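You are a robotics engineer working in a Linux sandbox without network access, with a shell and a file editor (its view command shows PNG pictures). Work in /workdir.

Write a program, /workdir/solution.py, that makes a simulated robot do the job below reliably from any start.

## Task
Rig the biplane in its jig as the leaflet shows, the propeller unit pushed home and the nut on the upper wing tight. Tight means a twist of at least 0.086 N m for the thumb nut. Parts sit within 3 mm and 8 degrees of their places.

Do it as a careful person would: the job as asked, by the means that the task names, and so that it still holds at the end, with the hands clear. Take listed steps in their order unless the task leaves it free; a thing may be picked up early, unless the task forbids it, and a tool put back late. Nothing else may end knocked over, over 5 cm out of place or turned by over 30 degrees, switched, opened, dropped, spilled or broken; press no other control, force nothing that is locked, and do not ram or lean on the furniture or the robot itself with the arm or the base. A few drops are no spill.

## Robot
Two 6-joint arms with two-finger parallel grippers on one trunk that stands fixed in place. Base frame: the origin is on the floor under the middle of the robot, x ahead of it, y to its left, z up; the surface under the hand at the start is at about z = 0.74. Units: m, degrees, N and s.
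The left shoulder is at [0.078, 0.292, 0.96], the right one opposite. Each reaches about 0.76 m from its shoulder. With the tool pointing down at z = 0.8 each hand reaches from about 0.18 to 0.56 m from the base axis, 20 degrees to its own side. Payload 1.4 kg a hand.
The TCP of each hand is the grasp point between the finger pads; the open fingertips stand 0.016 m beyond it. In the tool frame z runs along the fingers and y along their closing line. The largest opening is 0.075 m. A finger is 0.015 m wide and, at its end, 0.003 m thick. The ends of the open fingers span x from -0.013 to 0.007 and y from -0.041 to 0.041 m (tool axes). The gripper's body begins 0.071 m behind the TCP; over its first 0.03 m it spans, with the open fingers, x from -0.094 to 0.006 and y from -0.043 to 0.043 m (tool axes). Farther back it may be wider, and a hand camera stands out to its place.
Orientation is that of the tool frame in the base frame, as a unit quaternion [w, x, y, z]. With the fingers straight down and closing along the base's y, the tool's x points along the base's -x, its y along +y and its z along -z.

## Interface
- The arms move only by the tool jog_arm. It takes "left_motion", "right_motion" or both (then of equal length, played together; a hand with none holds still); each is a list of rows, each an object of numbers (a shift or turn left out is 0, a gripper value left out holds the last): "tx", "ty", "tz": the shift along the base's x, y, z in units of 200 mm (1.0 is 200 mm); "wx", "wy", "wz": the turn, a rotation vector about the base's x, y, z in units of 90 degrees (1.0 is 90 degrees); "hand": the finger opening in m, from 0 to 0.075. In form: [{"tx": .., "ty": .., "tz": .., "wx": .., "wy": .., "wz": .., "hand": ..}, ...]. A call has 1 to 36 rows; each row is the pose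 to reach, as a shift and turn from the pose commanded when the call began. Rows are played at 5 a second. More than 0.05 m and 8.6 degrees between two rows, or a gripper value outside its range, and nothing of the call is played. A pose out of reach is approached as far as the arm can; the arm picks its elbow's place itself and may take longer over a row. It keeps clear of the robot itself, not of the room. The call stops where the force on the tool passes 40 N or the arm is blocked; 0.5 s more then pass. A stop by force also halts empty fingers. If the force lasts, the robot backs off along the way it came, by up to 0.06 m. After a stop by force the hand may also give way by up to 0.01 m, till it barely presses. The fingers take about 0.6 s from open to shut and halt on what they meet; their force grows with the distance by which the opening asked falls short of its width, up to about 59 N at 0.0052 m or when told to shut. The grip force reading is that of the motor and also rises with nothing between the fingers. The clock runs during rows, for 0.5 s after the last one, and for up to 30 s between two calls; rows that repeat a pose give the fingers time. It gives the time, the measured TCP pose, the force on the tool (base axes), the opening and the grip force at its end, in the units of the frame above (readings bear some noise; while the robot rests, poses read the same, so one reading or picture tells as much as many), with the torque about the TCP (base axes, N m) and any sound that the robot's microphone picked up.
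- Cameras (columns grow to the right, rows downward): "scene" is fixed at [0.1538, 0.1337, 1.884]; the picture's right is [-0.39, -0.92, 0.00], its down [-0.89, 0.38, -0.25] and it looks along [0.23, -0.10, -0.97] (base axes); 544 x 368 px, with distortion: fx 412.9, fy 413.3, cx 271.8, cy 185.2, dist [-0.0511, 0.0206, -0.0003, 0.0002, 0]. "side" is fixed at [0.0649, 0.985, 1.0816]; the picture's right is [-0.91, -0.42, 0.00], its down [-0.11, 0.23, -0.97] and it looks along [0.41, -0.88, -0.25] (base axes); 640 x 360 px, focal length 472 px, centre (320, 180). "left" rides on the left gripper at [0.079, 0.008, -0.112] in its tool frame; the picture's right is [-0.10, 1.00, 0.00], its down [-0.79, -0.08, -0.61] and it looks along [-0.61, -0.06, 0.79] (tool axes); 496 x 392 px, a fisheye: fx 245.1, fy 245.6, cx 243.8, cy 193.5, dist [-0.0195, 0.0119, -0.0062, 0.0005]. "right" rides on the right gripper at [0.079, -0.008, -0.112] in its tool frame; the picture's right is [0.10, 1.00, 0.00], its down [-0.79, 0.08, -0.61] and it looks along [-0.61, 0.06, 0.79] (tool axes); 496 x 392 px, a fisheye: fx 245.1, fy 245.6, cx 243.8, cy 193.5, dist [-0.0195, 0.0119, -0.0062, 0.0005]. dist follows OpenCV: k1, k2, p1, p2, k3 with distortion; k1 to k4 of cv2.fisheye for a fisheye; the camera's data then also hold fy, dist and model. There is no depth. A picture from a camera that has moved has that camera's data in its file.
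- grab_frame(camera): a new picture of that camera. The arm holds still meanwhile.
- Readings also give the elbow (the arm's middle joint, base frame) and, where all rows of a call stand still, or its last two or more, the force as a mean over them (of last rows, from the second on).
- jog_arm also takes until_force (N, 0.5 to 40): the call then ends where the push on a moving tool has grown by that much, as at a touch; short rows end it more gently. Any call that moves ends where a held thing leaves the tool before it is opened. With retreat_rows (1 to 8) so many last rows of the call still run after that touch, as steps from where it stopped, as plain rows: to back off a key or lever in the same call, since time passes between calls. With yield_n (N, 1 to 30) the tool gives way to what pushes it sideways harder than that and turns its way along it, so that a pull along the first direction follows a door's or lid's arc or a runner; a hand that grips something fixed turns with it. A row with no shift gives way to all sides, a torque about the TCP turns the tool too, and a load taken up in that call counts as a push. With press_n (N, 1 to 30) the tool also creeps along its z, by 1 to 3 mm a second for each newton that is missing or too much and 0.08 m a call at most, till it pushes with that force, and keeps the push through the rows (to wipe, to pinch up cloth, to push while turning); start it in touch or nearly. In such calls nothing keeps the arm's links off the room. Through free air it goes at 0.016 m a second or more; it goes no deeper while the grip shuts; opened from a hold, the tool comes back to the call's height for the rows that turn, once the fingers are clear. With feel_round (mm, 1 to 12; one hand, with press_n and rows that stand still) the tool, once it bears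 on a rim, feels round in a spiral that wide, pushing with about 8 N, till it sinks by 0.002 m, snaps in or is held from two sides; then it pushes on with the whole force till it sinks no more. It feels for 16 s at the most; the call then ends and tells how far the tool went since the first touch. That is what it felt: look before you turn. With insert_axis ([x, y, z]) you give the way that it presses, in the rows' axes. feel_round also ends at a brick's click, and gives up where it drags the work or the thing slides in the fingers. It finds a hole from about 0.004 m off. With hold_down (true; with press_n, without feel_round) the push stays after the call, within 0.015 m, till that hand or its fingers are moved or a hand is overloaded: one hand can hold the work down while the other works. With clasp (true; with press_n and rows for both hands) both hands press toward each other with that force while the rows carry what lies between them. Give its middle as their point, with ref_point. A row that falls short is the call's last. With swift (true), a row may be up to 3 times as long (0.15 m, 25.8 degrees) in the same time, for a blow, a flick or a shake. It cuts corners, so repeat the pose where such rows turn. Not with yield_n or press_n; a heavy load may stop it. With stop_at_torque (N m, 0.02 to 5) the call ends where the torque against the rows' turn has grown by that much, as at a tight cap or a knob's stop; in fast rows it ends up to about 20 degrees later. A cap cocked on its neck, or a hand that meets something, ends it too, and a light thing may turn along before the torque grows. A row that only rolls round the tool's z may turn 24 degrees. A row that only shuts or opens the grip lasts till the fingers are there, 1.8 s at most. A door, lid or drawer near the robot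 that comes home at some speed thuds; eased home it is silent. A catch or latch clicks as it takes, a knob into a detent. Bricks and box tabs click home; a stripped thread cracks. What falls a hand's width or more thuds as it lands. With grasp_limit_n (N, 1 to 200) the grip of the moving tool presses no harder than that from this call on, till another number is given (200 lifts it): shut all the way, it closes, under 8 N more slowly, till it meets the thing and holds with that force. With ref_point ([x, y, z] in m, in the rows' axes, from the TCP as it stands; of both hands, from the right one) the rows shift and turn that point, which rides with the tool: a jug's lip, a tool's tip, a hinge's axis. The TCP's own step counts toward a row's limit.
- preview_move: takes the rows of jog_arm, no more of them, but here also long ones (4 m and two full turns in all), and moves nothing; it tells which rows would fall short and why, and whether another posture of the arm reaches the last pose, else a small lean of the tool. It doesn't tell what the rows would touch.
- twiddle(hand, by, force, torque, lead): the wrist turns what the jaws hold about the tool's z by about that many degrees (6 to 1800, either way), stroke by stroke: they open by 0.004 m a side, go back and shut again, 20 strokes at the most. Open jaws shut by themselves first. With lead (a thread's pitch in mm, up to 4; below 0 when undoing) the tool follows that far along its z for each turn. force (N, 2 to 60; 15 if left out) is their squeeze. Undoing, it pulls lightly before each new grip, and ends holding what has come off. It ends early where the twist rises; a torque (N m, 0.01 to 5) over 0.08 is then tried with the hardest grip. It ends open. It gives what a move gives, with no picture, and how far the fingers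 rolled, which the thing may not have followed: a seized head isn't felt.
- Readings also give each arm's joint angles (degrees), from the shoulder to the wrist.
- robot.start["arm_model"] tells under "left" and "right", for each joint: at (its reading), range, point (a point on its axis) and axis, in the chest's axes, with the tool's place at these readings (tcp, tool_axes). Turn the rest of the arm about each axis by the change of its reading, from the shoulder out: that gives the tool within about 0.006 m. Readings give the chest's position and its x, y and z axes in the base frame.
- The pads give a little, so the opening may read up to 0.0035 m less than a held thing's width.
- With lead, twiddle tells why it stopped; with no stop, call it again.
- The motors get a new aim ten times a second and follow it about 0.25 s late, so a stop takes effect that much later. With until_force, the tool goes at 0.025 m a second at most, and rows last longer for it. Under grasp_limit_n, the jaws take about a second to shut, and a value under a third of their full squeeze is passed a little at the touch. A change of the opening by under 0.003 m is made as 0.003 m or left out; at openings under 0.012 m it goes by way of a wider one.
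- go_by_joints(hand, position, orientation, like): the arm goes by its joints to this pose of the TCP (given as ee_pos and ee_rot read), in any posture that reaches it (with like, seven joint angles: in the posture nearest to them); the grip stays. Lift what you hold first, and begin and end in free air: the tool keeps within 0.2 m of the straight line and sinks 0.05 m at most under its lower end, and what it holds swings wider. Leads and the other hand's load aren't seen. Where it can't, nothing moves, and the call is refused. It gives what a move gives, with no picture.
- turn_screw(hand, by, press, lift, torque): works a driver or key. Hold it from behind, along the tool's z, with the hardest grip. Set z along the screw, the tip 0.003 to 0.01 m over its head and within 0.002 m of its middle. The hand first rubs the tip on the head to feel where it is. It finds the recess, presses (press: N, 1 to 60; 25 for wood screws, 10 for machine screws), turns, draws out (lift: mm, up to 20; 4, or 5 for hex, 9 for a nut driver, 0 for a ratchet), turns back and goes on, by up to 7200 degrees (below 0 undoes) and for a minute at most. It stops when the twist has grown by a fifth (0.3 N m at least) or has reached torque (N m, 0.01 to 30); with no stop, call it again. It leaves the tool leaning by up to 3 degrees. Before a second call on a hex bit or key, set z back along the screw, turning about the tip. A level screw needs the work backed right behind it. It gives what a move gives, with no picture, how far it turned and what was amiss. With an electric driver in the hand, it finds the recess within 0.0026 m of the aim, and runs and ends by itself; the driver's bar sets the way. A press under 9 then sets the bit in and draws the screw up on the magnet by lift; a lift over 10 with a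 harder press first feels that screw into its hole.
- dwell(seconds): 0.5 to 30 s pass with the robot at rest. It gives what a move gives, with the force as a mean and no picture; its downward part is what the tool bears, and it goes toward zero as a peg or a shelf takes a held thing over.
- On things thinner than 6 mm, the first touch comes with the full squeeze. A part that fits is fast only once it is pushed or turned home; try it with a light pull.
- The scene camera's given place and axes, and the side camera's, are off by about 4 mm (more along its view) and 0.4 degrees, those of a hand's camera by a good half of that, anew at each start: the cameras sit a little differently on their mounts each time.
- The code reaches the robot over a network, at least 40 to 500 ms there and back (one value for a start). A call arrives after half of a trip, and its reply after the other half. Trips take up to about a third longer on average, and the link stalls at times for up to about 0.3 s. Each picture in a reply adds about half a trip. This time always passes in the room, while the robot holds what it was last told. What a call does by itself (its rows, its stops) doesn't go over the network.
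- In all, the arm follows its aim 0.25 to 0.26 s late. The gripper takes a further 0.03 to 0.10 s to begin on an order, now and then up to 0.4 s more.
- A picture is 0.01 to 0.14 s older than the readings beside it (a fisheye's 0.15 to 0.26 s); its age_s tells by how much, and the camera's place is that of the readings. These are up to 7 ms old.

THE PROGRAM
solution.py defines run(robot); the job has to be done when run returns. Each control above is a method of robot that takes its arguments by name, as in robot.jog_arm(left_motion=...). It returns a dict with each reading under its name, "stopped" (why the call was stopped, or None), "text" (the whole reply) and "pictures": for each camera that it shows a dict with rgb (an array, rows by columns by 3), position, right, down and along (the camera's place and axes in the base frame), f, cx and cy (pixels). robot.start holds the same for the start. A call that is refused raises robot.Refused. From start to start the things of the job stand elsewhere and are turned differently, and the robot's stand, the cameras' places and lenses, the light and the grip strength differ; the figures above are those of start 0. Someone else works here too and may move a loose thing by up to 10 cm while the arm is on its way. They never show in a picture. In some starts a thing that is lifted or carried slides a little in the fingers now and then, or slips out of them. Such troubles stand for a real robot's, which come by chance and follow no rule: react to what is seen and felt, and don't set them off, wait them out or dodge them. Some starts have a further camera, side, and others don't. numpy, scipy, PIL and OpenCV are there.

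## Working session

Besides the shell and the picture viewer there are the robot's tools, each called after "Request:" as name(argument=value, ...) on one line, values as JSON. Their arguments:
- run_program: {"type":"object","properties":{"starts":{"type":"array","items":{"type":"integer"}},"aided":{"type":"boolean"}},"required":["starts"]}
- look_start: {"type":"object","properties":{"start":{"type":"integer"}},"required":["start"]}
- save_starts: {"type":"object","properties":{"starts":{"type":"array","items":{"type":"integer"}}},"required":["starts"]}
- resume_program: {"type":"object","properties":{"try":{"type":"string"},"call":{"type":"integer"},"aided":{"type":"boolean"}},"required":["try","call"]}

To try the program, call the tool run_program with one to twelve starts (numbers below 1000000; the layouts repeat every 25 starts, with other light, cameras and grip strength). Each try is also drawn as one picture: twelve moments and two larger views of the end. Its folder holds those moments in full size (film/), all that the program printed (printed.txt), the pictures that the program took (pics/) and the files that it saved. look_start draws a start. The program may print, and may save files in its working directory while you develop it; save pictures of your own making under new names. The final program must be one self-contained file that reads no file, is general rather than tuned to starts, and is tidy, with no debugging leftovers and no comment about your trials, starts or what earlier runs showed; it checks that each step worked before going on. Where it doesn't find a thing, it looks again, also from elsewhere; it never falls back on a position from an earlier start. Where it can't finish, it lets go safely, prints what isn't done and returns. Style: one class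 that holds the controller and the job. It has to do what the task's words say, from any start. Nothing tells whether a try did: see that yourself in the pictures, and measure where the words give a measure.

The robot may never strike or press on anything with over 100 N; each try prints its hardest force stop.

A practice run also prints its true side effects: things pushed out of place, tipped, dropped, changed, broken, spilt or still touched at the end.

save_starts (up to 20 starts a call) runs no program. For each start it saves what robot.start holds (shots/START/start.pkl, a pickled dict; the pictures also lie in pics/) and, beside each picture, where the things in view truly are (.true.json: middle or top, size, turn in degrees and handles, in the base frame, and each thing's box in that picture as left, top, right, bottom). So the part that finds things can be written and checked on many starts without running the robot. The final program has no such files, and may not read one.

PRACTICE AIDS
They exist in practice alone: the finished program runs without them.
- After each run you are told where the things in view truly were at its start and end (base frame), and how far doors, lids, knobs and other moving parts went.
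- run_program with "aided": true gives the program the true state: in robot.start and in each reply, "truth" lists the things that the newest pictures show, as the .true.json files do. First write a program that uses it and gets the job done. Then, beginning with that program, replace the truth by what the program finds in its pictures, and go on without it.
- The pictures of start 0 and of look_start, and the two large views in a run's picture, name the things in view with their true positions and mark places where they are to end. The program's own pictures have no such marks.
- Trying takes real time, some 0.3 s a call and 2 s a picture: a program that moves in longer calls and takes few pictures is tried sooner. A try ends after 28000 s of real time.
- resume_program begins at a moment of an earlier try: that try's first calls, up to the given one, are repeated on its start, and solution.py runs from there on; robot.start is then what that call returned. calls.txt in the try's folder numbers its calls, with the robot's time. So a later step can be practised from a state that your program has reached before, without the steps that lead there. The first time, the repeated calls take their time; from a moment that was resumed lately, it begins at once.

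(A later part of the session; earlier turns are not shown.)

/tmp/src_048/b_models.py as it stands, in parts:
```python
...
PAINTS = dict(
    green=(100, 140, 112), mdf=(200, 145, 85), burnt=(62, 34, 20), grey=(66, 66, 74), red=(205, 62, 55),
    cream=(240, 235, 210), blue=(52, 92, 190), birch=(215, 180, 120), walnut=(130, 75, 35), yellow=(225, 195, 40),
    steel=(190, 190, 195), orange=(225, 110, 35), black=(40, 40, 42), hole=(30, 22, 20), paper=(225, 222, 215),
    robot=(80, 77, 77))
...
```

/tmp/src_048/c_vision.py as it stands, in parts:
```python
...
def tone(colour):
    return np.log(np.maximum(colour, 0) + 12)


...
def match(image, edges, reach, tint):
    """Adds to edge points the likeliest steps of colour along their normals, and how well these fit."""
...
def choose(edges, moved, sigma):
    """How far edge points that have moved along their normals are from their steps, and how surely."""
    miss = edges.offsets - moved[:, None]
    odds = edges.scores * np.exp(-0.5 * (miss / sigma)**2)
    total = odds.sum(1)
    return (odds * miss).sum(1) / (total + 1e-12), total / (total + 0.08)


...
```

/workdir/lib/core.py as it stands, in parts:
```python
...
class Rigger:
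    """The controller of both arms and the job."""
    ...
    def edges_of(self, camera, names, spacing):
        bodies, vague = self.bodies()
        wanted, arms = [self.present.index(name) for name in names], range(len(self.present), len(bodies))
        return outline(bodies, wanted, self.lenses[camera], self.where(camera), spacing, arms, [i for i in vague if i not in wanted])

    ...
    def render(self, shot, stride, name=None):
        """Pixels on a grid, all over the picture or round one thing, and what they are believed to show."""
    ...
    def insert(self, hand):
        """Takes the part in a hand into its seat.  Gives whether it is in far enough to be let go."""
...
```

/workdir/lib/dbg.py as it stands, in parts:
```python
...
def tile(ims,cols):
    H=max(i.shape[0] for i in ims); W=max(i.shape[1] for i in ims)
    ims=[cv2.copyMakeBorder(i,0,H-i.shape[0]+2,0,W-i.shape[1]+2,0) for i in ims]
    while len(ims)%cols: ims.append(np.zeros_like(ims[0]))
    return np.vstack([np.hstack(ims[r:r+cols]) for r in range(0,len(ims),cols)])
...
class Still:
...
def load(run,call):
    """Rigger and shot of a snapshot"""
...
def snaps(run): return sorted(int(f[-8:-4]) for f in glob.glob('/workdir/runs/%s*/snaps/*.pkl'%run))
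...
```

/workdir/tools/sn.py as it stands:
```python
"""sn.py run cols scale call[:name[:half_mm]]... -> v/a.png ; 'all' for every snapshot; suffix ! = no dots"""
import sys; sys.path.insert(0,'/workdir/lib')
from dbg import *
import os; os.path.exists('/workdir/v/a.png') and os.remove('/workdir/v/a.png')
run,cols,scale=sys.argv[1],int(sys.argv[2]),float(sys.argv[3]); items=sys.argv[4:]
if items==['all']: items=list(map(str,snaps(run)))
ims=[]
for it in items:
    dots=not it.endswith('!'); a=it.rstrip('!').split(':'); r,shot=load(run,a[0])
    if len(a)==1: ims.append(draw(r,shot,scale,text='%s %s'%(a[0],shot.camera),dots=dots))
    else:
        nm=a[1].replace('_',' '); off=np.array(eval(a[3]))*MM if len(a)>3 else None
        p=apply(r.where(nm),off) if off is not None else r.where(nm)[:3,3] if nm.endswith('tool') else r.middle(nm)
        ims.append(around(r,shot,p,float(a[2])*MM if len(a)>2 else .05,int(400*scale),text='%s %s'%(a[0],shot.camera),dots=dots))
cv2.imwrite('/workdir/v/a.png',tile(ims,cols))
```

```bash
cd /workdir; cat tools/ed.py | head -30; python3 - <<'E'
import sys; sys.path.insert(0,'lib')
from dbg import *
r=Rigger(Still(0))
print({n:round(s.radius,4) for n,s in r.shapes.items()})
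E
awk -F'[][]' '$2>=745 && $2<=815' runs/048_start623/log.txt | grep -v nudge | cut -c1-200 | sed 's/ jig [0-9]*\/[0-9.]*//; s/ \(tai\|fin\|pro\|pyl\|LW\|UW\|LS\|RS\|fus\) [0-9]*\/[0-9.]*//g'
```

```text
def sub(f,a,b,n=1):
    f='/workdir/src/'+f if '/' not in f else f
    s=open(f).read(); assert s.count(a)>=1,(f,a); assert n==0 or s.count(a)==1,('many',f,a); open(f,'w').write(s.replace(a,b))
def cut(f,a,b,new):
    """replace from the start of a up to (not including) b"""
    f='/workdir/src/'+f if '/' not in f else f
    s=open(f).read(); i=s.index(a); j=len(s) if b is None else s.index(b,i+1); open(f,'w').write(s[:i]+new+s[j:])
{'jig': np.float64(0.1532), 'bench': np.float64(0.5362), 'rack': np.float64(0.1365), 'stand': np.float64(0.1009), 'tray': np.float64(0.1212), 'leaflet': np.float64(0.2596), 'lower wing': np.float64(0.1402), 'fuselage': np.float64(0.1092), 'tailplane': np.float64(0.0553), 'fin': np.float64(0.0275), 'propeller': np.float64(0.0513), 'pylon': np.float64(0.0207), 'left strut': np.float64(0.0305), 'right strut': np.float64(0.0305), 'upper wing': np.float64(0.1401), 'nut': np.float64(0.0118)}
[745] look right q 0.76 nut 32/0.56
[745] inspect nut True [  47.54 -208.26    5.6     0.08    2.75   -1.8 ] doubt 0.9
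[745] plan nut right seat 2.1 lean 41 47 at [ 0.   0.  11.2] 4.0s
[748] look right q 0.68
[749] take nut False width 35.5 force 0.1 off plan [ 45.09 -11.73 -44.22   4.57  -1.89  83.58]
[753] look right q 0.75 nut 31/0.59
[753] search nut right True [  48.15 -207.97    4.98 -175.43   -0.28    0.29]
[753] inspect nut True [  48.08 -208.06    4.92 -175.3    -0.88    1.15] doubt 1.4
[753] plan nut right seat 2.7 lean 38 40 at [ 0.    0.   11.16] 4.0s
[756] look right q 0.68 nut 6/0.52
[756] flip test 3 10
[757] take nut False width 35.4 force 0.1 off plan [ 40.82 -10.28 -71.81 131.45 120.25  -6.23]
[761] look right q 0.72 nut 41/0.50
[761] search nut right True [  48.02 -207.94    5.01    5.87   -0.02   -0.12]
[761] inspect nut True [  47.92 -208.15    5.09    6.58    1.7    -2.18] doubt 1.4
[761] plan nut right seat 2.8 lean 38 34 at [0.   0.   9.45] 4.0s
[764] look right q 0.68 nut 6/0.75
[764] flip test 175 4
[765] settle right True [-0.14  1.13  0.01  0.21  0.11  0.04] in 1
[766] look right q 0.68
[767] take nut False width 35.9 force 0.0 off plan [ 29.13  -3.45 -35.    -0.81   5.05  13.62]
[771] look right q 0.78 nut 32/0.50
[771] search nut right True [  48.07 -208.29    4.97   59.39    0.07   -0.01]
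[771] inspect nut True [  48.01 -208.32    4.9    59.51    0.58    0.47] doubt 1.4
[771] plan nut right seat 2.1 lean 39 34 at [ 0.    0.   10.83] 4.3s
[774] look right q 0.68
[775] take nut False width 35.7 force 0.1 off plan [ 45.64  -4.86 -45.12  -3.87   4.14 111.84]
[775] TROUBLE the nut couldn't be gripped
[775] MARK trouble clock 1857.0 cpu 322 01:56:21
[779] look left q 0.66 nut 18/0.60
[783] look right q 0.64 nut 20/0.61
[783]     confirm upper wing gaps [ 0.36  0.44  0.08  0.36  0.42  0.11  0.31  0.43 -0.12  0.41  0.43  0.32] rot [ 0.21 -0.08 -0.05] doubt 0.35
[783]     confirm propeller gaps [-0.61  0.06  0.21 -0.66  0.06  0.26] rot [ 0.26 -3.46  0.25] doubt 0.40
[783]     confirm fin gaps [-0.27  0.   -0.03 -0.27 -0.01 -0.39] rot [-0.06  1.71 -0.03] doubt 0.33
[783]     confirm lower wing gaps [-0.73 -0.31  0.03 -0.56 -0.31 -0.03] rot [-0.04 -0.02 -0.09] doubt 0.25
[785] look right q 0.68 nut 33/0.57
[785] search nut right True [  48.28 -207.85    4.91 -109.18   -0.15    0.11]
[785] inspect nut True [  48.32 -207.96    4.9  -109.14   -2.02    0.47] doubt 1.4
[785] plan nut right seat 2.8 lean 43 43 at [ 0.    0.   10.78] 3.9s
[787] look right q 0.75 nut 31/0.52
[787] search nut right True [  48.   -208.54    5.12 -108.88   -1.7     0.19]
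[790] look right q 0.68 nut 30/0.62
[790] inspect nut True [  47.67 -208.5     5.49 -109.12   -2.12    0.  ] doubt 0.9
[790] plan nut right seat 2.1 lean 38 38 at [ 0.    0.   11.16] 3.9s
[793] look right q 0.68 nut 6/0.59
[793] flip test 3 8
[794] take nut False width 35.7 force 0.1 off plan [  41.13    0.46  -70.19   80.5  -159.76    0.89]
[799] look right q 0.82 nut 35/0.52
[799] search nut right True [  48.04 -208.11    4.96  120.61   -0.08    0.06]
[799] inspect nut True [  48.06 -208.07    4.86  120.59   -0.25   -0.05] doubt 1.3
[799] plan nut right seat 2.5 lean 39 40 at [ 0.    0.   10.96] 4.2s
[802] look right q 0.68
[803] take nut False width 35.7 force 0.1 off plan [ 41.71  -7.2  -45.62  -0.74  -1.05  60.25]
[807] look right q 0.76 nut 33/0.59
[807] search nut right True [  47.71 -208.48    4.96  -68.15    0.22    0.1 ]
[807] inspect nut True [  47.68 -208.34    4.93  -68.08    1.92    0.45] doubt 1.4
[807] plan nut right seat 2.1 lean 36 41 at [ 0.    0.   11.15] 4.4s
[811] look right q 0.68 nut 11/0.53
[811] flip test 146 8
[812] settle right True [-1.62  0.16 -1.02  0.12  0.4  -0.23] in 1
[813] look right q 0.70 nut 3/0.51
[814] take nut False width 35.7 force 0.1 off plan [  33.09    1.92  -37.98   -2.54   -0.43 -103.02]
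```

```bash
cd /workdir; python3 tools/sn.py 048_start623 3 1.1 745 748 764 766 813 566 ; grep -n "STOP" -B12 -A8 runs/048_start623/log.txt | grep -v nudge | cut -c1-190 | sed 's/ jig [0-9]*\/[0-9.]*//; s/ \(tai\|fin\|pro\|pyl\|LW\|UW\|fus\) [0-9]*\/[0-9.]*//g' | head -40
```

```text
513-[553] plan right strut right seat 0.2 lean 12 12 at [-1.09  0.   48.92] 0.5s
514-[556] look right q 0.74 RS 25/0.70 nut 27/0.54
516-[558] settle right True [-0.38 -0.33 -1.31  0.04 -0.06 -0.2 ] in 2
517-[559] look right q 0.75 RS 26/0.72 nut 28/0.49
523-[565] settle right False [ 0.95 -0.02 -0.25  0.04 -0.06 -0.15] in 6
524-[566] look right q 0.77 RS 29/0.64 nut 29/0.57
525:[567] STOP jog_arm stopped in row 2 (right hand): the force on the tool passed its limit at 40 N (the readings are from after the stop); the commanded pose is now the measured one
526-[570] look right q 0.75 nut 28/0.54 RS 13/0.67
527-[570] take right strut True width 2.7 force 30.2 off plan [ 0.53 -0.06 -3.66  0.54 -2.31 -0.21]
528-[572] look right q 0.69 LS 20/0.63 nut 13/0.61 RS 12/0.09
529-[575] look right q 0.70 nut 13/0.61 RS 12/0.09
530-[576] look left q 0.64 LS 10/0.70 RS 26/0.67
531-[576] guard 494 0.018 [0.89 0.9  0.91] [1.63 2.17 1.91]
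532-[579] look left q 0.64 LS 35/0.46 RS 24/0.65
```

View /workdir/v/a.png

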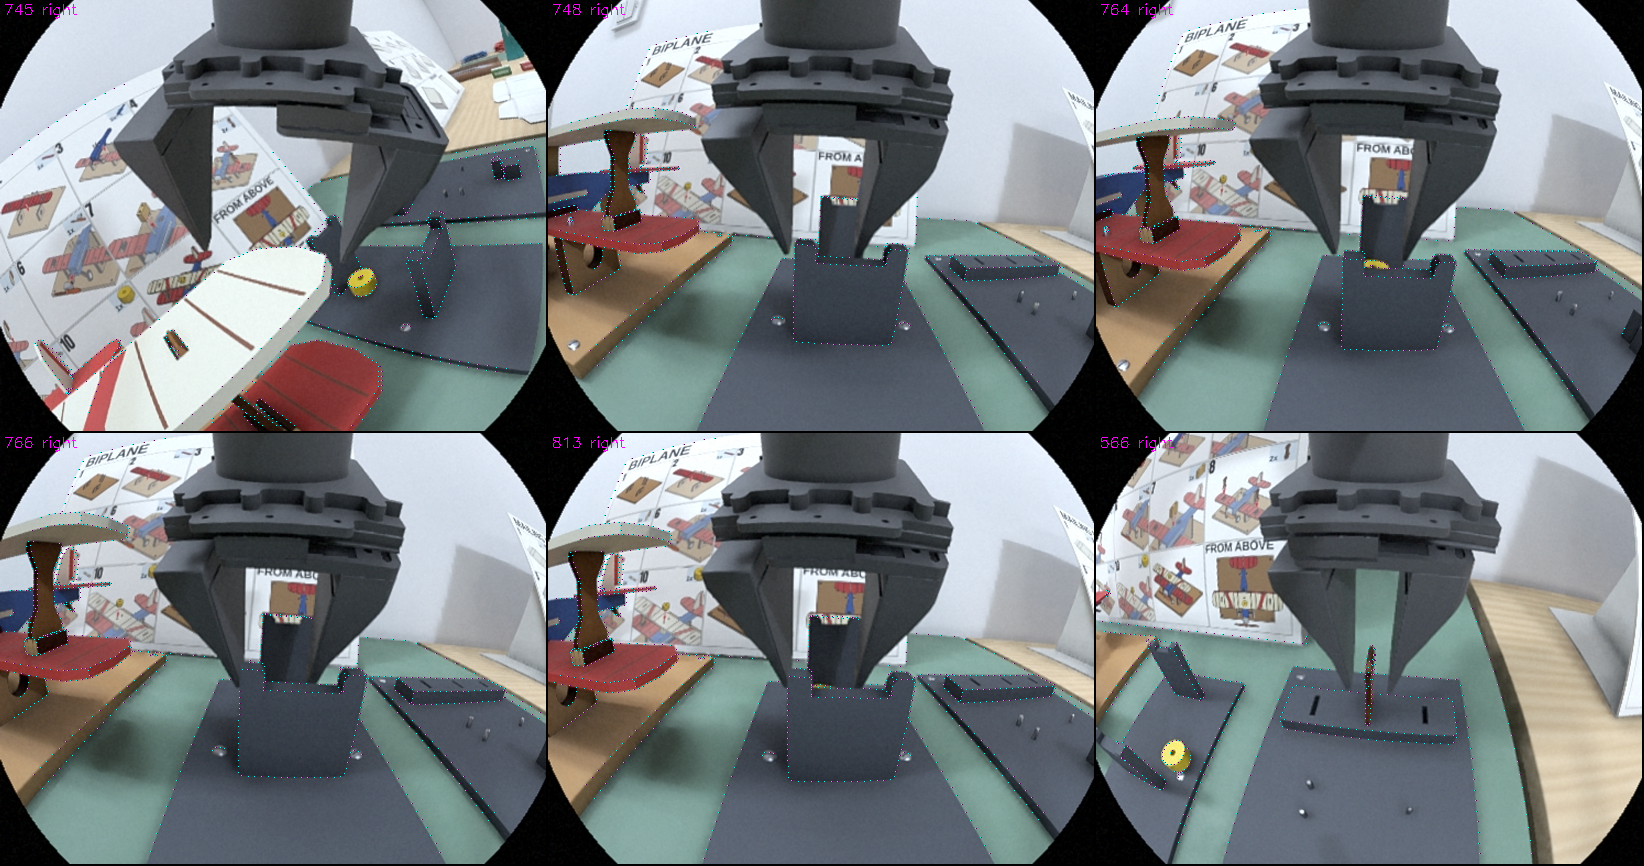

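```bash
cd /workdir; cat /tmp/q1.py; python3 /tmp/q1.py 048_start623 right 557 570 | cut -c1-220; sed -n '/def send/,/def glide/p' src/f_move.py
```

```text
import sys; sys.path.insert(0,'/workdir/lib')
from dbg import *
run,hand,a,b=sys.argv[1],sys.argv[2],int(sys.argv[3]),int(sys.argv[4])
np.set_printoptions(precision=1,suppress=True,linewidth=200)
for c,k,kw,rep in replies(run):
    if a<=c<=b:
        if k=='grab_frame':
            t={x['name']:x for x in rep.get('truth',[])}
            print(c,'pic',kw['camera'],*[(n[:4],np.array(t[n]['centre'])*1000) for n in ('thumb nut','fuselage','lower wing') if n in t])
        else:
            rows=kw.get(hand+'_motion',[])
            print(c,k,len(rows),'q',np.delete(rep[hand+'_joint angles'],2),'p',np.array(rep[hand+'_ee_pos'])*1000,'w %.1f'%(rep[hand+'_gripper_width']*1000),'F',np.array(rep[hand+'_wrist_force']),rep['stopped'] or '')
557 jog_arm 6 q [-17.2  54.5  61.   51.4  88.  -15.7] p [ 531.3 -452.   818. ] w 20.1 F [ 3.8 -1.5  0.2] 
558 jog_arm 2 q [-17.1  54.5  61.   51.7  88.  -16. ] p [ 530.1 -451.4  817.9] w 20.1 F [ 0.9  0.3 -0.5] 
559 pic right
560 jog_arm 7 q [-17.1  56.3  61.3  49.3  88.  -15.7] p [ 534.6 -452.   802.1] w 20.1 F [-5.1  1.2 -1.5] 
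561 jog_arm 2 q [-17.1  56.3  61.2  49.7  88.  -15.9] p [ 532.8 -451.8  802.4] w 20.1 F [-3.3  0.9 -0.3] 
562 jog_arm 2 q [-17.1  56.3  61.2  49.7  88.  -15.8] p [ 533.  -451.6  802.5] w 20.1 F [-3.5  1.3 -0.7] 
563 jog_arm 2 q [-17.1  56.3  61.2  49.7  88.  -16. ] p [ 533.  -452.1  802.6] w 20.1 F [ 0.7  0.8 -0.5] 
564 jog_arm 2 q [-17.1  56.3  61.2  49.7  87.9 -15.9] p [ 533.1 -452.   802.7] w 20.1 F [0.2 1.1 0.3] 
565 jog_arm 2 q [-17.1  56.3  61.5  49.4  88.  -15.9] p [ 532.7 -451.9  801.2] w 20.1 F [-0.1  0.3 -1.1] 
566 pic right
567 jog_arm 7 q [-17.1  56.1  61.2  50.   87.8 -15.9] p [ 532.9 -451.   804.5] w 2.4 F [ 0.9 -0.3  1.1] stopped in row 2 (right hand): the force on the tool passed its limit at 40 N (the readings are from after the stop)
568 go_by_joints 0 q [-17.1  56.1  61.2  50.   87.8 -15.9] p [ 532.9 -450.8  804.6] w 2.7 F [-0.7  0.5 -0.7] 
569 jog_arm 8 q [-17.   55.   57.3  55.3  87.8 -15.9] p [ 532.5 -450.6  829.7] w 2.7 F [ 7.  -2.   0.5] 
570 pic right
    def send(self, hand, targets, opening=None, **options):
        """Plays commanded joint angles as rows.  Gives whether all were played."""
        arm, tools = self.arms[hand], []
        arm.opening = arm.opening if opening is None else opening
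        for target in np.clip(targets, JOINT_LOW - 2.5 * DEG, JOINT_HIGH + 2.5 * DEG):
            ends = links(arm.base, np.array([tools[-1] if tools else arm.command, target]))[:, 6]
            step = difference(*ends)
            count = int(max(norm(step[:3]) / 0.046, norm(step[3:]) / (8 * DEG))) + 1
            tools += list(np.linspace(tools[-1] if tools else arm.command, target, count + 1)[1:])
        for first in range(0, len(tools), 36):
            batch = np.array(tools[first:first + 36])
            origin, rows = links(arm.base, arm.command)[6], []
            for tool in links(arm.base, batch)[:, 6]:
                row = difference(tool, origin) / six(200, 90)
                rows.append(dict(zip(("tx", "ty", "tz", "wx", "wy", "wz"), map(float, row)), hand=float(arm.opening)))
            reply = self.robot.jog_arm(**{hand + "_motion": rows}, **options)
            self.note(reply)
            arm.command = batch[-1]
            halted = reply["stopped"] or "out of reach" in reply["text"]
            if halted:
                self.resume(hand, arm.q)
            self.check_loads()
            if halted:
                return False
        return True

    def check_loads(self):
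        """Notices when jaws have lost their part, and expects that to lie below them."""
        for arm in self.arms.values():
            if arm.load and arm.width < 0.6 * arm.grip.width:
                name, place = arm.load, pose(-self.clearance(arm.load) * Z) @ self.where(arm.load)
                arm.load = None
                self.put(name, place, six(3, 7))
                self.unsure.add(name)
                raise RuntimeError(f"the {name} slipped out of the fingers")

    def clearance(self, name):
        """How far a part in a hand is above what lies below it."""
        points = apply(self.where(name), self.shapes[name].skin)
        return max((points[:, 2] - np.maximum(height_at(self.terrain(), points), TABLE)).min(), 0)

    def resume(self, hand, q):
        """Goes to a posture by an absolute order, so that the commanded pose is known again."""
        arm = self.arms[hand]
        tool = links(arm.base, q)[6]
        like = np.insert(q / DEG * JOINT_SIGNS[hand] + [0, 0, 90, 0, 90, 0], 2, 0)
        turn = np.roll(Rotation.from_matrix(tool[:3, :3]).as_quat(), 1)
        try:
            self.note(self.robot.go_by_joints(hand=hand, position=tool[:3, 3].tolist(), orientation=turn.tolist(), like=like.tolist()))
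            arm.command = q
        except self.robot.Refused:
            arm.command = arm.q

    def glide(self, hand, path, pace=1.0, push=0):
```

```bash
cd /workdir; F='s/ jig [0-9]*\/[0-9.]*//; s/ \(tai\|fin\|pro\|pyl\|LW\|UW\|LS\|RS\|fus\) [0-9]*\/[0-9.]*//g'; awk -F'[][]' '$2>=912 && $2<=1030' runs/048_start607/log.txt | grep -v "nudge\|swing lead" | cut -c1-200 | sed "$F" | cut -c1-110
```

```text
[912] look left q 0.76 nut 20/0.69
[912] inspect nut True [145.59 198.26   8.78  -8.74   0.07  88.12] doubt 0.9
[912] plan nut left seat 9.7 lean 16 72 at [ 0.    0.   10.96] 7.6s
[916] look left q 0.71 nut 22/0.53
[916] flip test 413 20
[920] settle left True [-0.07  0.75 -1.08  0.25 -0.72 -0.09] in 4
[921] look left q 0.69 nut 26/0.45
[921] flip test 417 22
[923] settle left True [-0.19 -0.7   0.48 -0.2   0.33 -0.52] in 2
[924] look left q 0.62 nut 27/0.36
[927] look left q 0.73 nut 26/0.47
[927] take nut True width 19.7 force 28.9 off plan [-0.91 -2.29  0.26  2.54 -1.85  0.13]
[930] look left q 0.62 nut 26/0.21
[932] look left q 0.60 nut 19/0.25
[933] look right q 0.73 nut 19/0.40
[933] MARK ready nut clock 1972.9 cpu 398 02:01:15
[934] look left q 0.60 nut 18/0.22
[935] look right q 0.73 nut 19/0.41
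[935]     miss 0.53 gaps [ 1.59 -1.26 17.76] rot [-0.17 -1.23 -0.09] doubt 1.10
[940] look left q 0.59 nut 20/0.20
[941] look right q 0.73 nut 18/0.42
[941]     miss 0.69 gaps [ 0.51 -0.2  10.32] rot [ 0.39 -0.64 -0.1 ] doubt 1.11
[943] look left q 0.58 nut 19/0.16
[944] look right q 0.73 nut 18/0.44
[944]     miss 0.55 gaps [ 0.92 -1.44 11.39] rot [ 0.3  -0.21 -0.04] doubt 0.55
[946] look left q 0.60 nut 20/0.19
[947] look right q 0.73 nut 18/0.45
[947]     miss 0.47 gaps [ 1.11 -1.31 11.32] rot [ 0.33 -0.22 -0.19] doubt 0.51
[949] look left q 0.58 nut 20/0.20
[950] look right q 0.72 nut 18/0.45
[950]     miss 0.32 gaps [ 0.95 -0.94 10.53] rot [ 0.57 -0.   -0.26] doubt 0.50
[964] look left q 0.47 nut 8/0.10
[965] look right q 0.69 nut 17/0.44
[965]     swung gaps [ 5.34 -1.84  5.61] rot [-0.91 -0.79 -0.11] doubt 0.49
[968] look left q 0.48
[969] look right q 0.70 nut 17/0.41
[969]     shaken gaps [8.88 0.93 3.1 ] rot [-1.    0.59  0.38] doubt 0.51
[971] look left q 0.53 nut 20/0.15
[972] look right q 0.72 nut 18/0.40
[972]     miss 1.65 gaps [ 0.78  0.86 10.45] rot [-0.08 -0.21 -0.43] doubt 0.52
[974] look left q 0.58 nut 20/0.21
[975] look right q 0.73 nut 18/0.40
[975]     miss 0.65 gaps [ 1.23 -0.55 13.45] rot [-0.82 -0.33 -0.23] doubt 0.53
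[979] look left q 0.58 nut 20/0.14
[980] look right q 0.73 nut 19/0.45
[980]     miss 0.71 gaps [0.63 0.06 9.24] rot [-0.36  0.11 -0.25] doubt 0.51
[982] look left q 0.59 nut 21/0.18
[983] look right q 0.73 nut 19/0.41
[983]     miss 0.39 gaps [ 0.68 -0.43 10.2 ] rot [-0.75  0.25 -0.1 ] doubt 0.52
[998] refit lower wing 0.16 -> 0.50 [-0.22  0.7  -0.79 -0.3   0.29  0.36]
[998] refit left strut 0.34 -> 0.66 [ 0.07  0.31  0.07  2.83 -0.63  0.06]
[998] look left q 0.38
[999] look right q 0.61 nut 18/0.38
[999]     swung gaps [ 2.8  -0.59  1.27] rot [-1.77 -0.48  0.03] doubt 0.57
[1002] look left q 0.46
[1003] look right q 0.65 nut 18/0.40
[1003]     shaken gaps [ 3.26 -0.26  0.53] rot [-2.46 -0.14  0.3 ] doubt 0.54
[1005] refit left strut 0.29 -> 0.68 [-0.06 -0.95  0.36 -2.67  0.4  -0.64]
[1005] look left q 0.50 nut 21/0.14
[1006] look right q 0.72 nut 18/0.42
[1006]     miss 1.68 gaps [-0.13  0.06 12.61] rot [-0.38 -0.36 -0.07] doubt 0.56
[1010] look left q 0.58 nut 22/0.17
[1011] look right q 0.73 nut 18/0.42
[1011]     miss 1.57 gaps [-0.77  0.73  7.21] rot [ 0.13  0.06 -0.07] doubt 0.56
[1013] look left q 0.58 nut 21/0.16
[1014] look right q 0.73 nut 18/0.41
[1014]     miss 0.10 gaps [ 0.95 -0.99 12.16] rot [-0.7  -0.8  -0.03] doubt 0.57
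[1017] look left q 0.59 nut 21/0.18
[1018] look right q 0.73 nut 18/0.40
[1018]     miss 0.11 gaps [ 0.66 -0.67  9.88] rot [-0.49 -0.63 -0.03] doubt 0.58
[1030] look left q 0.49 nut 8/0.08
```

```bash
cd /workdir; F='s/ jig [0-9]*\/[0-9.]*//; s/ \(tai\|fin\|pro\|pyl\|LW\|UW\|LS\|RS\|fus\) [0-9]*\/[0-9.]*//g'; awk -F'[][]' '$2>=616 && $2<=720' runs/048_start622/log.txt | grep -v "nudge\|swing lead" | cut -c1-200 | sed "$F" | cut -c1-110
```

```text
[616] look right q 0.69 nut 24/0.48
[616] inspect nut True [ 283.34 -341.19    0.28  174.66   -0.76   -0.24] doubt 1.1
[616] plan nut right seat 3.5 lean 53 46 at [ 0.    0.   10.91] 4.3s
[619] look right q 0.57 nut 26/0.51
[619] flip test 108 40
[620] settle right True [-0.71 -0.94 -0.39 -0.21  0.11 -0.08] in 1
[621] look right q 0.57 nut 27/0.46
[621] flip test 36 7
[627] settle right False [ 0.98 -0.16 -0.73  0.08 -0.25 -0.16] in 6
[628] look right q 0.51 nut 24/0.31
[631] look right q 0.73 nut 15/0.36
[631] take nut True width 18.5 force 26.1 off plan [ 1.92 -0.15 -0.34  0.54  7.61 -0.26]
[633] look right q 0.57 nut 16/0.34
[637] look right q 0.56 nut 16/0.29
[640] look left q 0.62 nut 16/0.26
[640] TROUBLE the nut can't be made out in the hand
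[640] MARK trouble clock 1319.5 cpu 248 01:48:54
[645] look left q 0.63 nut 4/0.47
[649] look right q 0.59 nut 15/0.40
[649]     confirm upper wing gaps [ 0.25 -0.45  0.09  0.25 -0.51  0.15  0.02 -0.48  0.28  0.48 -0.48 -0.05] ro
[649]     confirm propeller gaps [-0.56  0.17  0.17 -0.66  0.17  0.06] rot [-0.52 -2.85  0.48] doubt 0.33
[649]     confirm fin gaps [ 0.06 -0.24 -0.22  0.05 -0.3  -0.48] rot [-0.24  1.23 -0.3 ] doubt 0.29
[649]     confirm lower wing gaps [-0.56 -0.22 -0.09 -0.6  -0.22  0.03] rot [ 0.06 -0.01  0.02] doubt 0.28
[651] look right q 0.57 nut 15/0.33
[653] look right q 0.56 nut 15/0.32
[654] look left q 0.64 nut 14/0.21
[654] MARK ready nut clock 1374.8 cpu 255 01:50:07
[655] look right q 0.57 nut 19/0.34
[656] look left q 0.64 nut 14/0.19
[656]     miss 3.03 gaps [-1.07  2.16 16.94] rot [0.27 0.14 0.69] doubt 1.89
[661] look right q 0.55 nut 15/0.31
[662] look left q 0.63 nut 10/0.50
[662]     miss 1.85 gaps [-0.99  0.89  9.32] rot [-0.63  0.34  0.55] doubt 1.24
[664] look right q 0.57 nut 20/0.33
[665] look left q 0.64 nut 11/0.22
[665]     miss 1.58 gaps [ 2.35  2.41 12.42] rot [-0.08 -0.54  0.33] doubt 1.25
[668] look right q 0.56 nut 18/0.29
[669] look left q 0.63 nut 10/0.29
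[669]     ABORT level 1 upset 0 belied 1 0 gaps [ 2.23  2.23 11.32] rot [-0.18 -0.46  0.32] doubt 1.26
[671] look right q 0.56 nut 20/0.35
[672] look left q 0.64 nut 10/0.26
[672]     miss 0.61 gaps [ 0.53  1.06 11.22] rot [-0.04 -0.17  0.06] doubt 1.26
[674] look right q 0.56 nut 20/0.35
[675] look left q 0.64 nut 10/0.26
[675]     miss 0.59 gaps [ 0.74  0.72 11.31] rot [-0.34 -0.23  0.25] doubt 1.26
[677] look right q 0.56 nut 19/0.33
[678] look left q 0.64 nut 10/0.27
[678]     miss 0.30 gaps [ 1.46  1.25 12.02] rot [-0.16 -0.41  0.23] doubt 1.27
[681] look right q 0.56 nut 18/0.31
[682] refit nut 0.29 -> 0.48 [-0.13 -0.38  0.38 -0.71 -0.12 -0.62]
[682] look left q 0.65 nut 10/0.48
[682]     miss 0.51 gaps [ 1.23  0.71 11.26] rot [-0.95 -0.41 -0.39] doubt 2.23
[684] look right q 0.56 nut 18/0.34
[685] look left q 0.64 nut 11/0.39
[685]     miss 0.34 gaps [ 1.27  1.24 11.44] rot [-0.54 -0.36 -0.7 ] doubt 2.23
[696] look right q 0.56 nut 17/0.34
[697] look left q 0.64 nut 10/0.66
[697]     swung gaps [3.44 2.54 5.85] rot [-0.62  0.67 -1.39] doubt 2.06
[700] look right q 0.56 nut 18/0.36
[701] look left q 0.63 nut 9/0.60
[701]     shaken gaps [4.14 2.65 5.91] rot [-0.94  1.34 -2.1 ] doubt 2.00
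[703] refit nut 0.27 -> 0.52 [0.51 0.97 2.16 0.16 1.04 0.37]
[703] look right q 0.56 nut 12/0.52
[704] look left q 0.64 nut 9/0.30
[704]     miss 0.62 gaps [ 1.03  1.51 12.19] rot [0.14 1.34 0.2 ] doubt 2.91
[707] look right q 0.57 nut 12/0.45
[708] look left q 0.65 nut 8/0.43
[708]     miss 0.72 gaps [ 1.2   1.27 10.84] rot [-0.87  2.15 -0.22] doubt 2.63
[710] look right q 0.57 nut 12/0.44
[711] look left q 0.64 nut 8/0.47
[711]     miss 0.83 gaps [ 0.48  1.01 11.19] rot [-0.69  1.05 -1.1 ] doubt 1.01
[713] look right q 0.56 nut 12/0.47
[714] look left q 0.65 nut 8/0.52
[714]     miss 0.53 gaps [ 0.78  0.88 11.58] rot [-0.35 -0.04 -0.33] doubt 0.94
[716] refit nut 0.34 -> 0.49 [-0.43 -0.2  -0.03 -0.11  1.26  0.1 ]
[716] look right q 0.56 nut 12/0.49
[717] look left q 0.64 nut 8/0.43
[717]     miss 0.60 gaps [ 0.89  1.01 12.1 ] rot [-0.34  1.08 -0.18] doubt 2.94
[720] look right q 0.57 nut 12/0.48
```

```bash
cd /workdir; python3 tools/sn.py 048_start607 6 0.7 912:nut:20 916:nut:20! 921:nut:20! 924:nut:20 927:nut:20 927:nut:20! 930:nut:20 930:nut:20! 949:nut:20 949:nut:20! 950:nut:20 950:nut:20! 965:nut:20! 999:nut:20 999:nut:20! 998:nut:40! 1014:nut:20! 1031:nut:20! && cp v/a.png v/b.png; python3 tools/sn.py 048_start622 6 0.7 616:nut:20! 619:nut:20! 621:nut:20! 628:nut:20 628:nut:20! 631:nut:20! 640:nut:20 640:nut:20! 655:nut:20 655:nut:20! 684:nut:20 684:nut:20! 685:nut:20 685:nut:20! 696:nut:20! 697:nut:20! 713:nut:20 714:nut:20
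```

```text
(no output)
```

View /workdir/v/b.png

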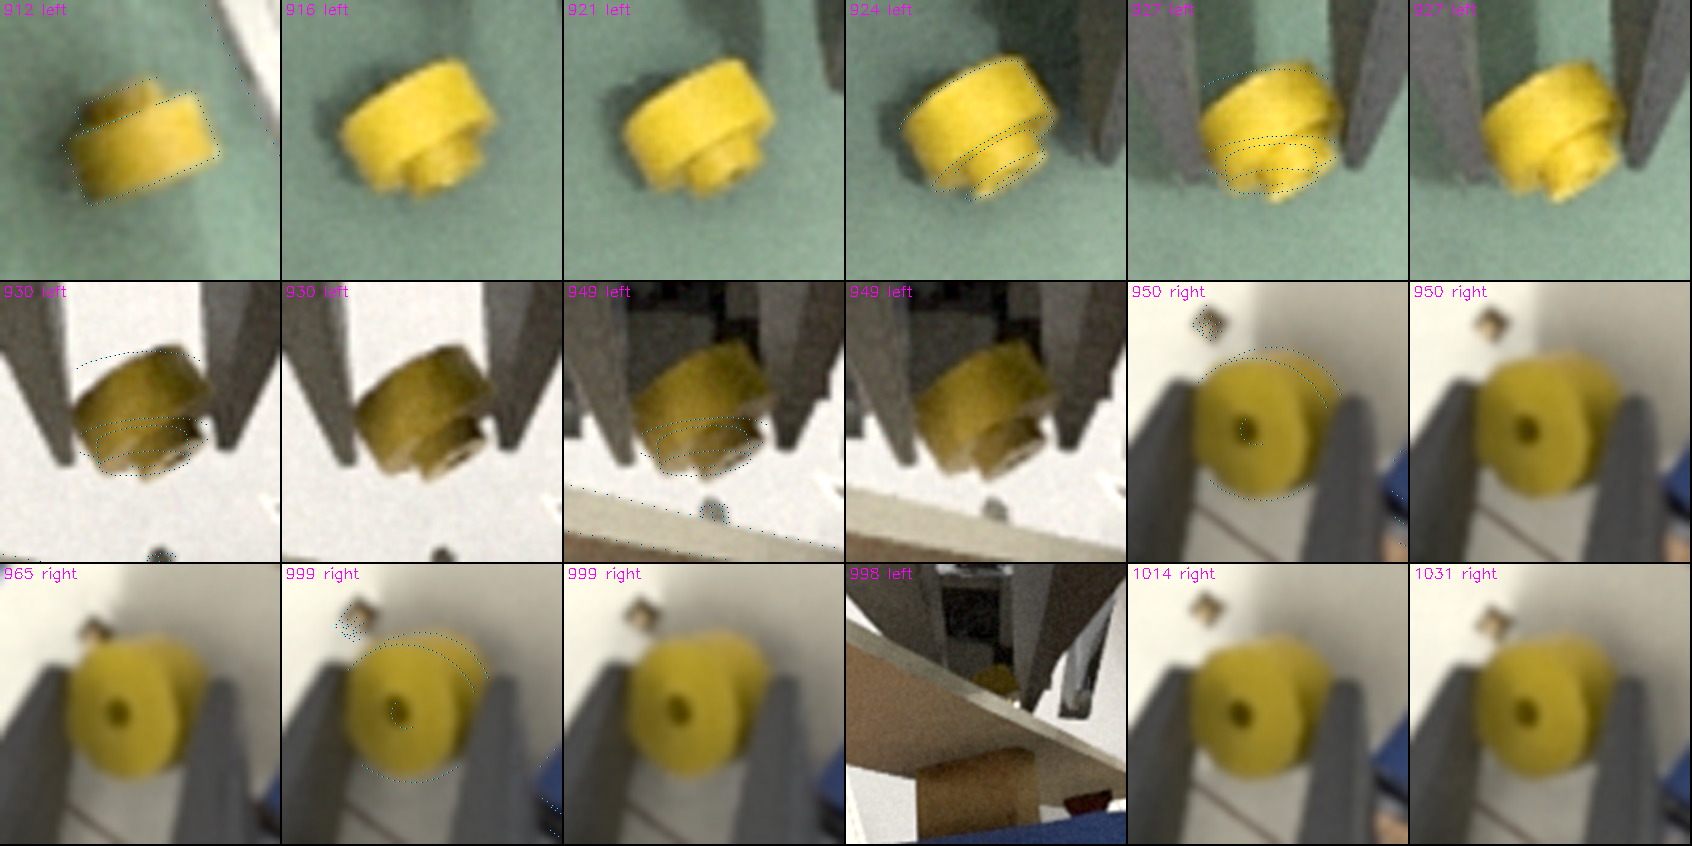

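View /workdir/v/a.png

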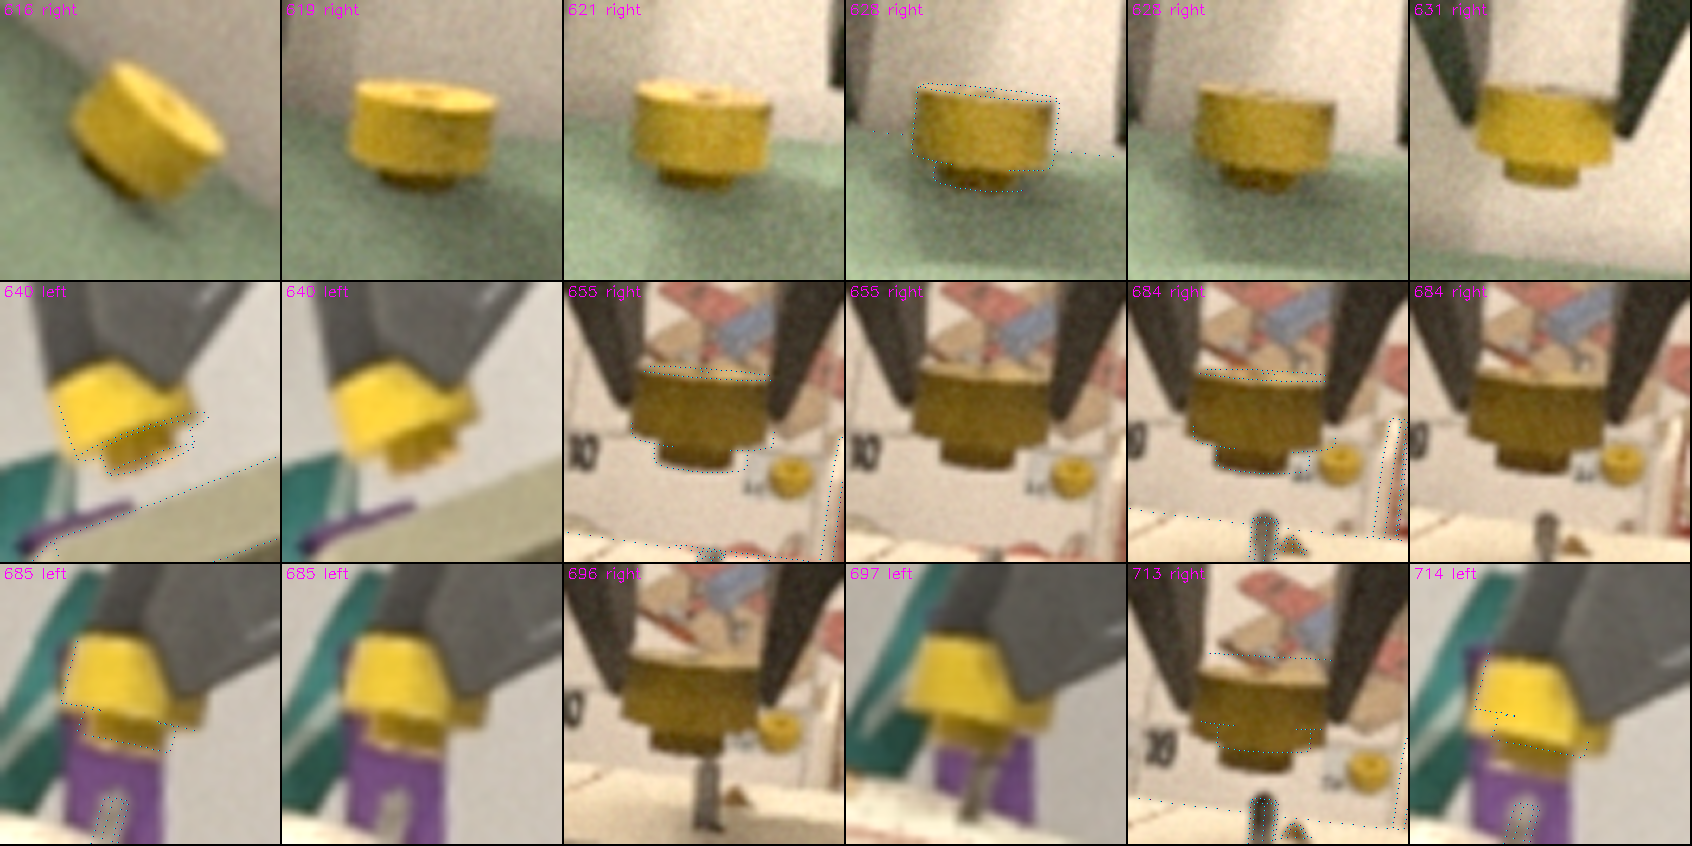

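```bash
cd /workdir; export OMP_NUM_THREADS=1 OPENBLAS_NUM_THREADS=1; cat > /tmp/w3.py <<'E'
import sys; sys.path.insert(0,'/workdir/lib')
from dbg import *
ims=[]
for run,c,name in (('048_start614',15,'lower wing'),('048_start622',11,'lower wing'),('048_start607',11,'lower wing'),('048_start609',630,'lower wing')):
    c=min(snaps(run),key=lambda x:abs(x-c)); r,shot=load(run,c)
    e=r.edges_of(shot.camera,[name],3); match(shot.image,e,3,shot.tint); miss,sure=choose(e,np.zeros(len(e.pixel)),0.6)
    counts=np.minimum(e.contrast/0.4,1)*e.weight
    lo,hi=np.maximum(e.pixel.min(0)-8,0).astype(int),(e.pixel.max(0)+8).astype(int); s=min(900/(hi-lo)[0],450/(hi-lo)[1])
    im=cv2.resize(np.clip(shot.image[lo[1]:hi[1],lo[0]:hi[0],::-1],0,255).astype(np.uint8),None,fx=s,fy=s,interpolation=cv2.INTER_CUBIC)
    for u,su,co in zip((e.pixel-lo+.5)*s,sure,counts/e.weight):
        if co>0.3: cv2.circle(im,tuple(int(x) for x in u),1,(0,255,0) if su>0.5 else (255,255,0) if su>0.2 else (255,0,255),-1)
    ims.append(im[::-1,::-1].copy()); print(run,c,counts@sure/counts.sum())
    sides=np.round(np.nan_to_num(e.sides,nan=9).reshape(-1,6),1); keys,inv=np.unique(np.sort(sides.reshape(-1,2,3)[:,:,0]+10*sides.reshape(-1,2,3)[:,:,1],1),axis=0,return_inverse=True)
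    for i in np.argsort([-counts[inv.ravel()==i].sum() for i in range(len(keys))])[:7]:
        k=inv.ravel()==i; print('   ',sides[k][0],'n %.0f sure %.2f'%(counts[k].sum(),counts[k]@sure[k]/counts[k].sum()))
    hit=r.render(shot,1,name); own=hit.body==r.present.index(name); P=np.array(r.shapes[name].paints)[hit.face[own]]
    for p in set(P): print('   paint',p,tone(np.array(PAINTS[p])),'seen',np.median(hit.seen[own][P==p],0))
cv2.imwrite('/workdir/v/a.png',tile(ims,2))
E
python3 /tmp/w3.py; sed -n '/^def tone/,/^def match/p' src/c_vision.py; sed -n '/^def wing/,/^def lower_wing/p' src/b_models.py
```

```text
048_start614 15 0.525933147510535
    [5.4 4.3 4.2 4.3 3.8 3.5] n 81 sure 0.55
    [4.7 5.  4.8 5.4 4.3 4.2] n 81 sure 0.86
    [5.4 4.3 4.2 4.  3.6 3.2] n 50 sure 0.03
    [4.4 4.4 4.5 5.4 4.3 4.2] n 43 sure 0.81
    [4.  3.6 3.2 4.3 3.8 3.5] n 39 sure 0.08
    [5.4 5.3 4.9 4.3 3.8 3.5] n 22 sure 0.80
    [5.4 4.3 4.2 3.7 3.5 3.5] n 7 sure 0.01
   paint burnt [4.3  3.83 3.47] seen [4.32 3.76 3.49]
   paint hole [3.74 3.53 3.47] seen [4.65 3.69 3.65]
   paint birch [5.42 5.26 4.88] seen [5.48 5.28 4.97]
   paint red [5.38 4.3  4.2 ] seen [5.41 4.61 4.54]
048_start622 11 0.29738203089311166
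    [5.  4.  3.9 5.4 4.3 4.2] n 56 sure 0.13
    [5.4 4.3 4.2 4.  3.6 3.2] n 56 sure 0.17
    [4.7 5.  4.8 5.  4.  3.9] n 33 sure 0.51
    [4.7 5.  4.8 5.4 4.3 4.2] n 16 sure 0.45
    [4.  3.6 3.2 4.3 3.8 3.5] n 14 sure 0.06
    [5.4 4.3 4.2 4.1 3.7 3.4] n 13 sure 0.18
    [4.4 4.4 4.5 5.4 4.3 4.2] n 10 sure 0.72
   paint burnt [4.3  3.83 3.47] seen [4.22 3.45 3.15]
   paint hole [3.74 3.53 3.47] seen [4.97 3.93 3.77]
   paint birch [5.42 5.26 4.88] seen [5.33 5.14 4.84]
   paint red [5.38 4.3  4.2 ] seen [5.36 4.49 4.38]
048_start607 11 0.36999244089072186
    [5.4 4.3 4.2 4.  3.6 3.2] n 57 sure 0.13
    [4.7 5.  4.8 5.4 4.3 4.2] n 27 sure 0.88
    [4.  3.6 3.2 4.3 3.8 3.5] n 20 sure 0.09
    [5.4 4.3 4.2 4.1 3.7 3.4] n 15 sure 0.23
    [4.4 4.4 4.5 5.4 4.3 4.2] n 14 sure 0.82
    [5.4 4.3 4.2 4.3 3.8 3.5] n 13 sure 0.68
    [4.7 5.  4.8 5.  4.  3.9] n 12 sure 0.26
   paint burnt [4.3  3.83 3.47] seen [4.09 3.38 3.07]
   paint hole [3.74 3.53 3.47] seen [4.62 3.13 2.89]
   paint birch [5.42 5.26 4.88] seen [5.32 5.19 4.82]
   paint red [5.38 4.3  4.2 ] seen [5.36 4.57 4.47]
048_start609 630 0.565011647965952
    [5.4 4.3 4.2 4.  3.6 3.2] n 35 sure 0.63
    [5.  4.  3.9 5.4 4.3 4.2] n 34 sure 0.42
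    [4.7 5.  4.8 5.4 4.3 4.2] n 24 sure 0.90
    [5.4 5.1 4.6 5.  4.  3.9] n 19 sure 0.55
    [5.4 5.1 4.6 5.4 4.3 4.2] n 16 sure 0.80
    [3.9 4.3 5.  4.3 3.8 3.5] n 16 sure 0.44
    [4.  3.6 3.2 4.3 3.8 3.5] n 15 sure 0.08
   paint burnt [4.3  3.83 3.47] seen [3.74 3.24 3.17]
   paint hole [3.74 3.53 3.47] seen [4.58 3.48 3.36]
   paint birch [5.42 5.26 4.88] seen [4.12 3.56 3.29]
   paint red [5.38 4.3  4.2 ] seen [5.23 4.28 4.18]
def tone(colour):
    return np.log(np.maximum(colour, 0) + 12)


def chroma(tones):
    return tones - tones.mean(-1, keepdims=True)


def edge_points(shape, own, lens, spacing):
    """Points along the edges that a model, posed in the camera's frame, turns to the camera."""
    front = shape.normals @ inverse(own)[:3, 3] > shape.offsets
    first, second = front[shape.edges[:, 2]], front[shape.edges[:, 3]]
    edges = shape.edges[(first ^ second) | (first & second & shape.sharp)]
    a, b = apply(own, shape.corners[edges[:, 0]]), apply(own, shape.corners[edges[:, 1]])
    arc = np.arccos(np.clip((unit(a) * unit(b)).sum(1), -1, 1))
    length = arc * lens.focal[0]
    due = length / np.minimum(spacing * np.sqrt(np.maximum(length / 60, 1)), np.maximum(length, 2))
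    count = np.where(due < 1, np.diff(np.floor(np.cumsum(due * (due < 1))), prepend=0), np.round(due)).astype(int)
    e = np.repeat(np.arange(len(edges)), count)
    share = (np.arange(len(e)) - np.repeat(np.cumsum(count) - count, count) + 0.5) / count[e]
    near, far = np.sin((1 - share) * arc[e]) / norm(a)[e], np.sin(share * arc[e]) / norm(b)[e]
    share = far / (near + far)
    points = a[e] + share[:, None] * (b - a)[e]
    pixel = project(lens, points)
    normal = unit(project(lens, points + 1e-4 * (b - a)[e]) - pixel)[:, ::-1] * [-1, 1]
    found = Bag(edge=edges[e], share=share, point=apply(inverse(own), points), pixel=pixel, normal=normal, depth=norm(points), length=length[e])
    return subset(found, (points[:, 2] > 0.4 * found.depth) & in_picture(lens, pixel))


def outline(bodies, wanted, lens, eye, spacing, ignored, motley):
    """The visible edge points of some bodies, but for those beside ignored ones, with the tones expected on their two sides."""
    parts = [edge_points(bodies[i][0], inverse(eye) @ bodies[i][1], lens, spacing) for i in wanted]
    edges = Bag(**{key: np.concatenate([vars(part)[key] for part in parts]) for key in vars(parts[0])})
    edges.body = np.repeat(wanted, [len(part.depth) for part in parts])
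    probes = edges.pixel[:, None] + np.array([-2, -0.4, 0.4, 2])[:, None] * edges.normal[:, None]
    hit = cast(bodies, eye, rays_of(lens, probes).reshape(-1, 3))
    body, face, depth = hit.body.reshape(-1, 4), hit.face.reshape(-1, 4)[:, 1:3], hit.depth.reshape(-1, 4)[:, 1:3]
    hit.colour[np.isin(hit.body, motley)] = np.nan
    tones, normal = tone(hit.colour).reshape(-1, 4, 3), hit.normal.reshape(-1, 4, 3)
    own = (body[:, 1:3] == edges.body[:, None]) & ((face == edges.edge[:, 2:3]) | (face == edges.edge[:, 3:]))
    shows = ~(np.abs(tones[:, 2] - tones[:, 1]).max(1) < 0.03) | (np.ptp(depth, axis=1) > 4 * MM) | ((normal[:, 1] * normal[:, 2]).sum(1) < 0.8)
    outer, inner = tones[:, [0, 3]], tones[:, [1, 2]]
    edges.sides = np.where(np.isnan(outer), inner, (outer + inner) / 2)
    edges.weight = 1 / (1 + 4 * np.nan_to_num(np.abs(outer - inner)).max((1, 2)))
    edges.contrast = np.nan_to_num(np.abs(edges.sides[:, 1] - edges.sides[:, 0]).max(1), nan=0.3)
    return subset(edges, own.any(1) & shows & (depth.min(1) > 0.97 * edges.depth) & ~np.isin(body, ignored).any(1))


def match(image, edges, reach, tint):
def wing(paint):
    return prism(mirrored([(-26, 128), (-20, 137), (-6, 140), (14, 138), (26, 130)]), 0, 4, paint)


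def lower_wing():
```

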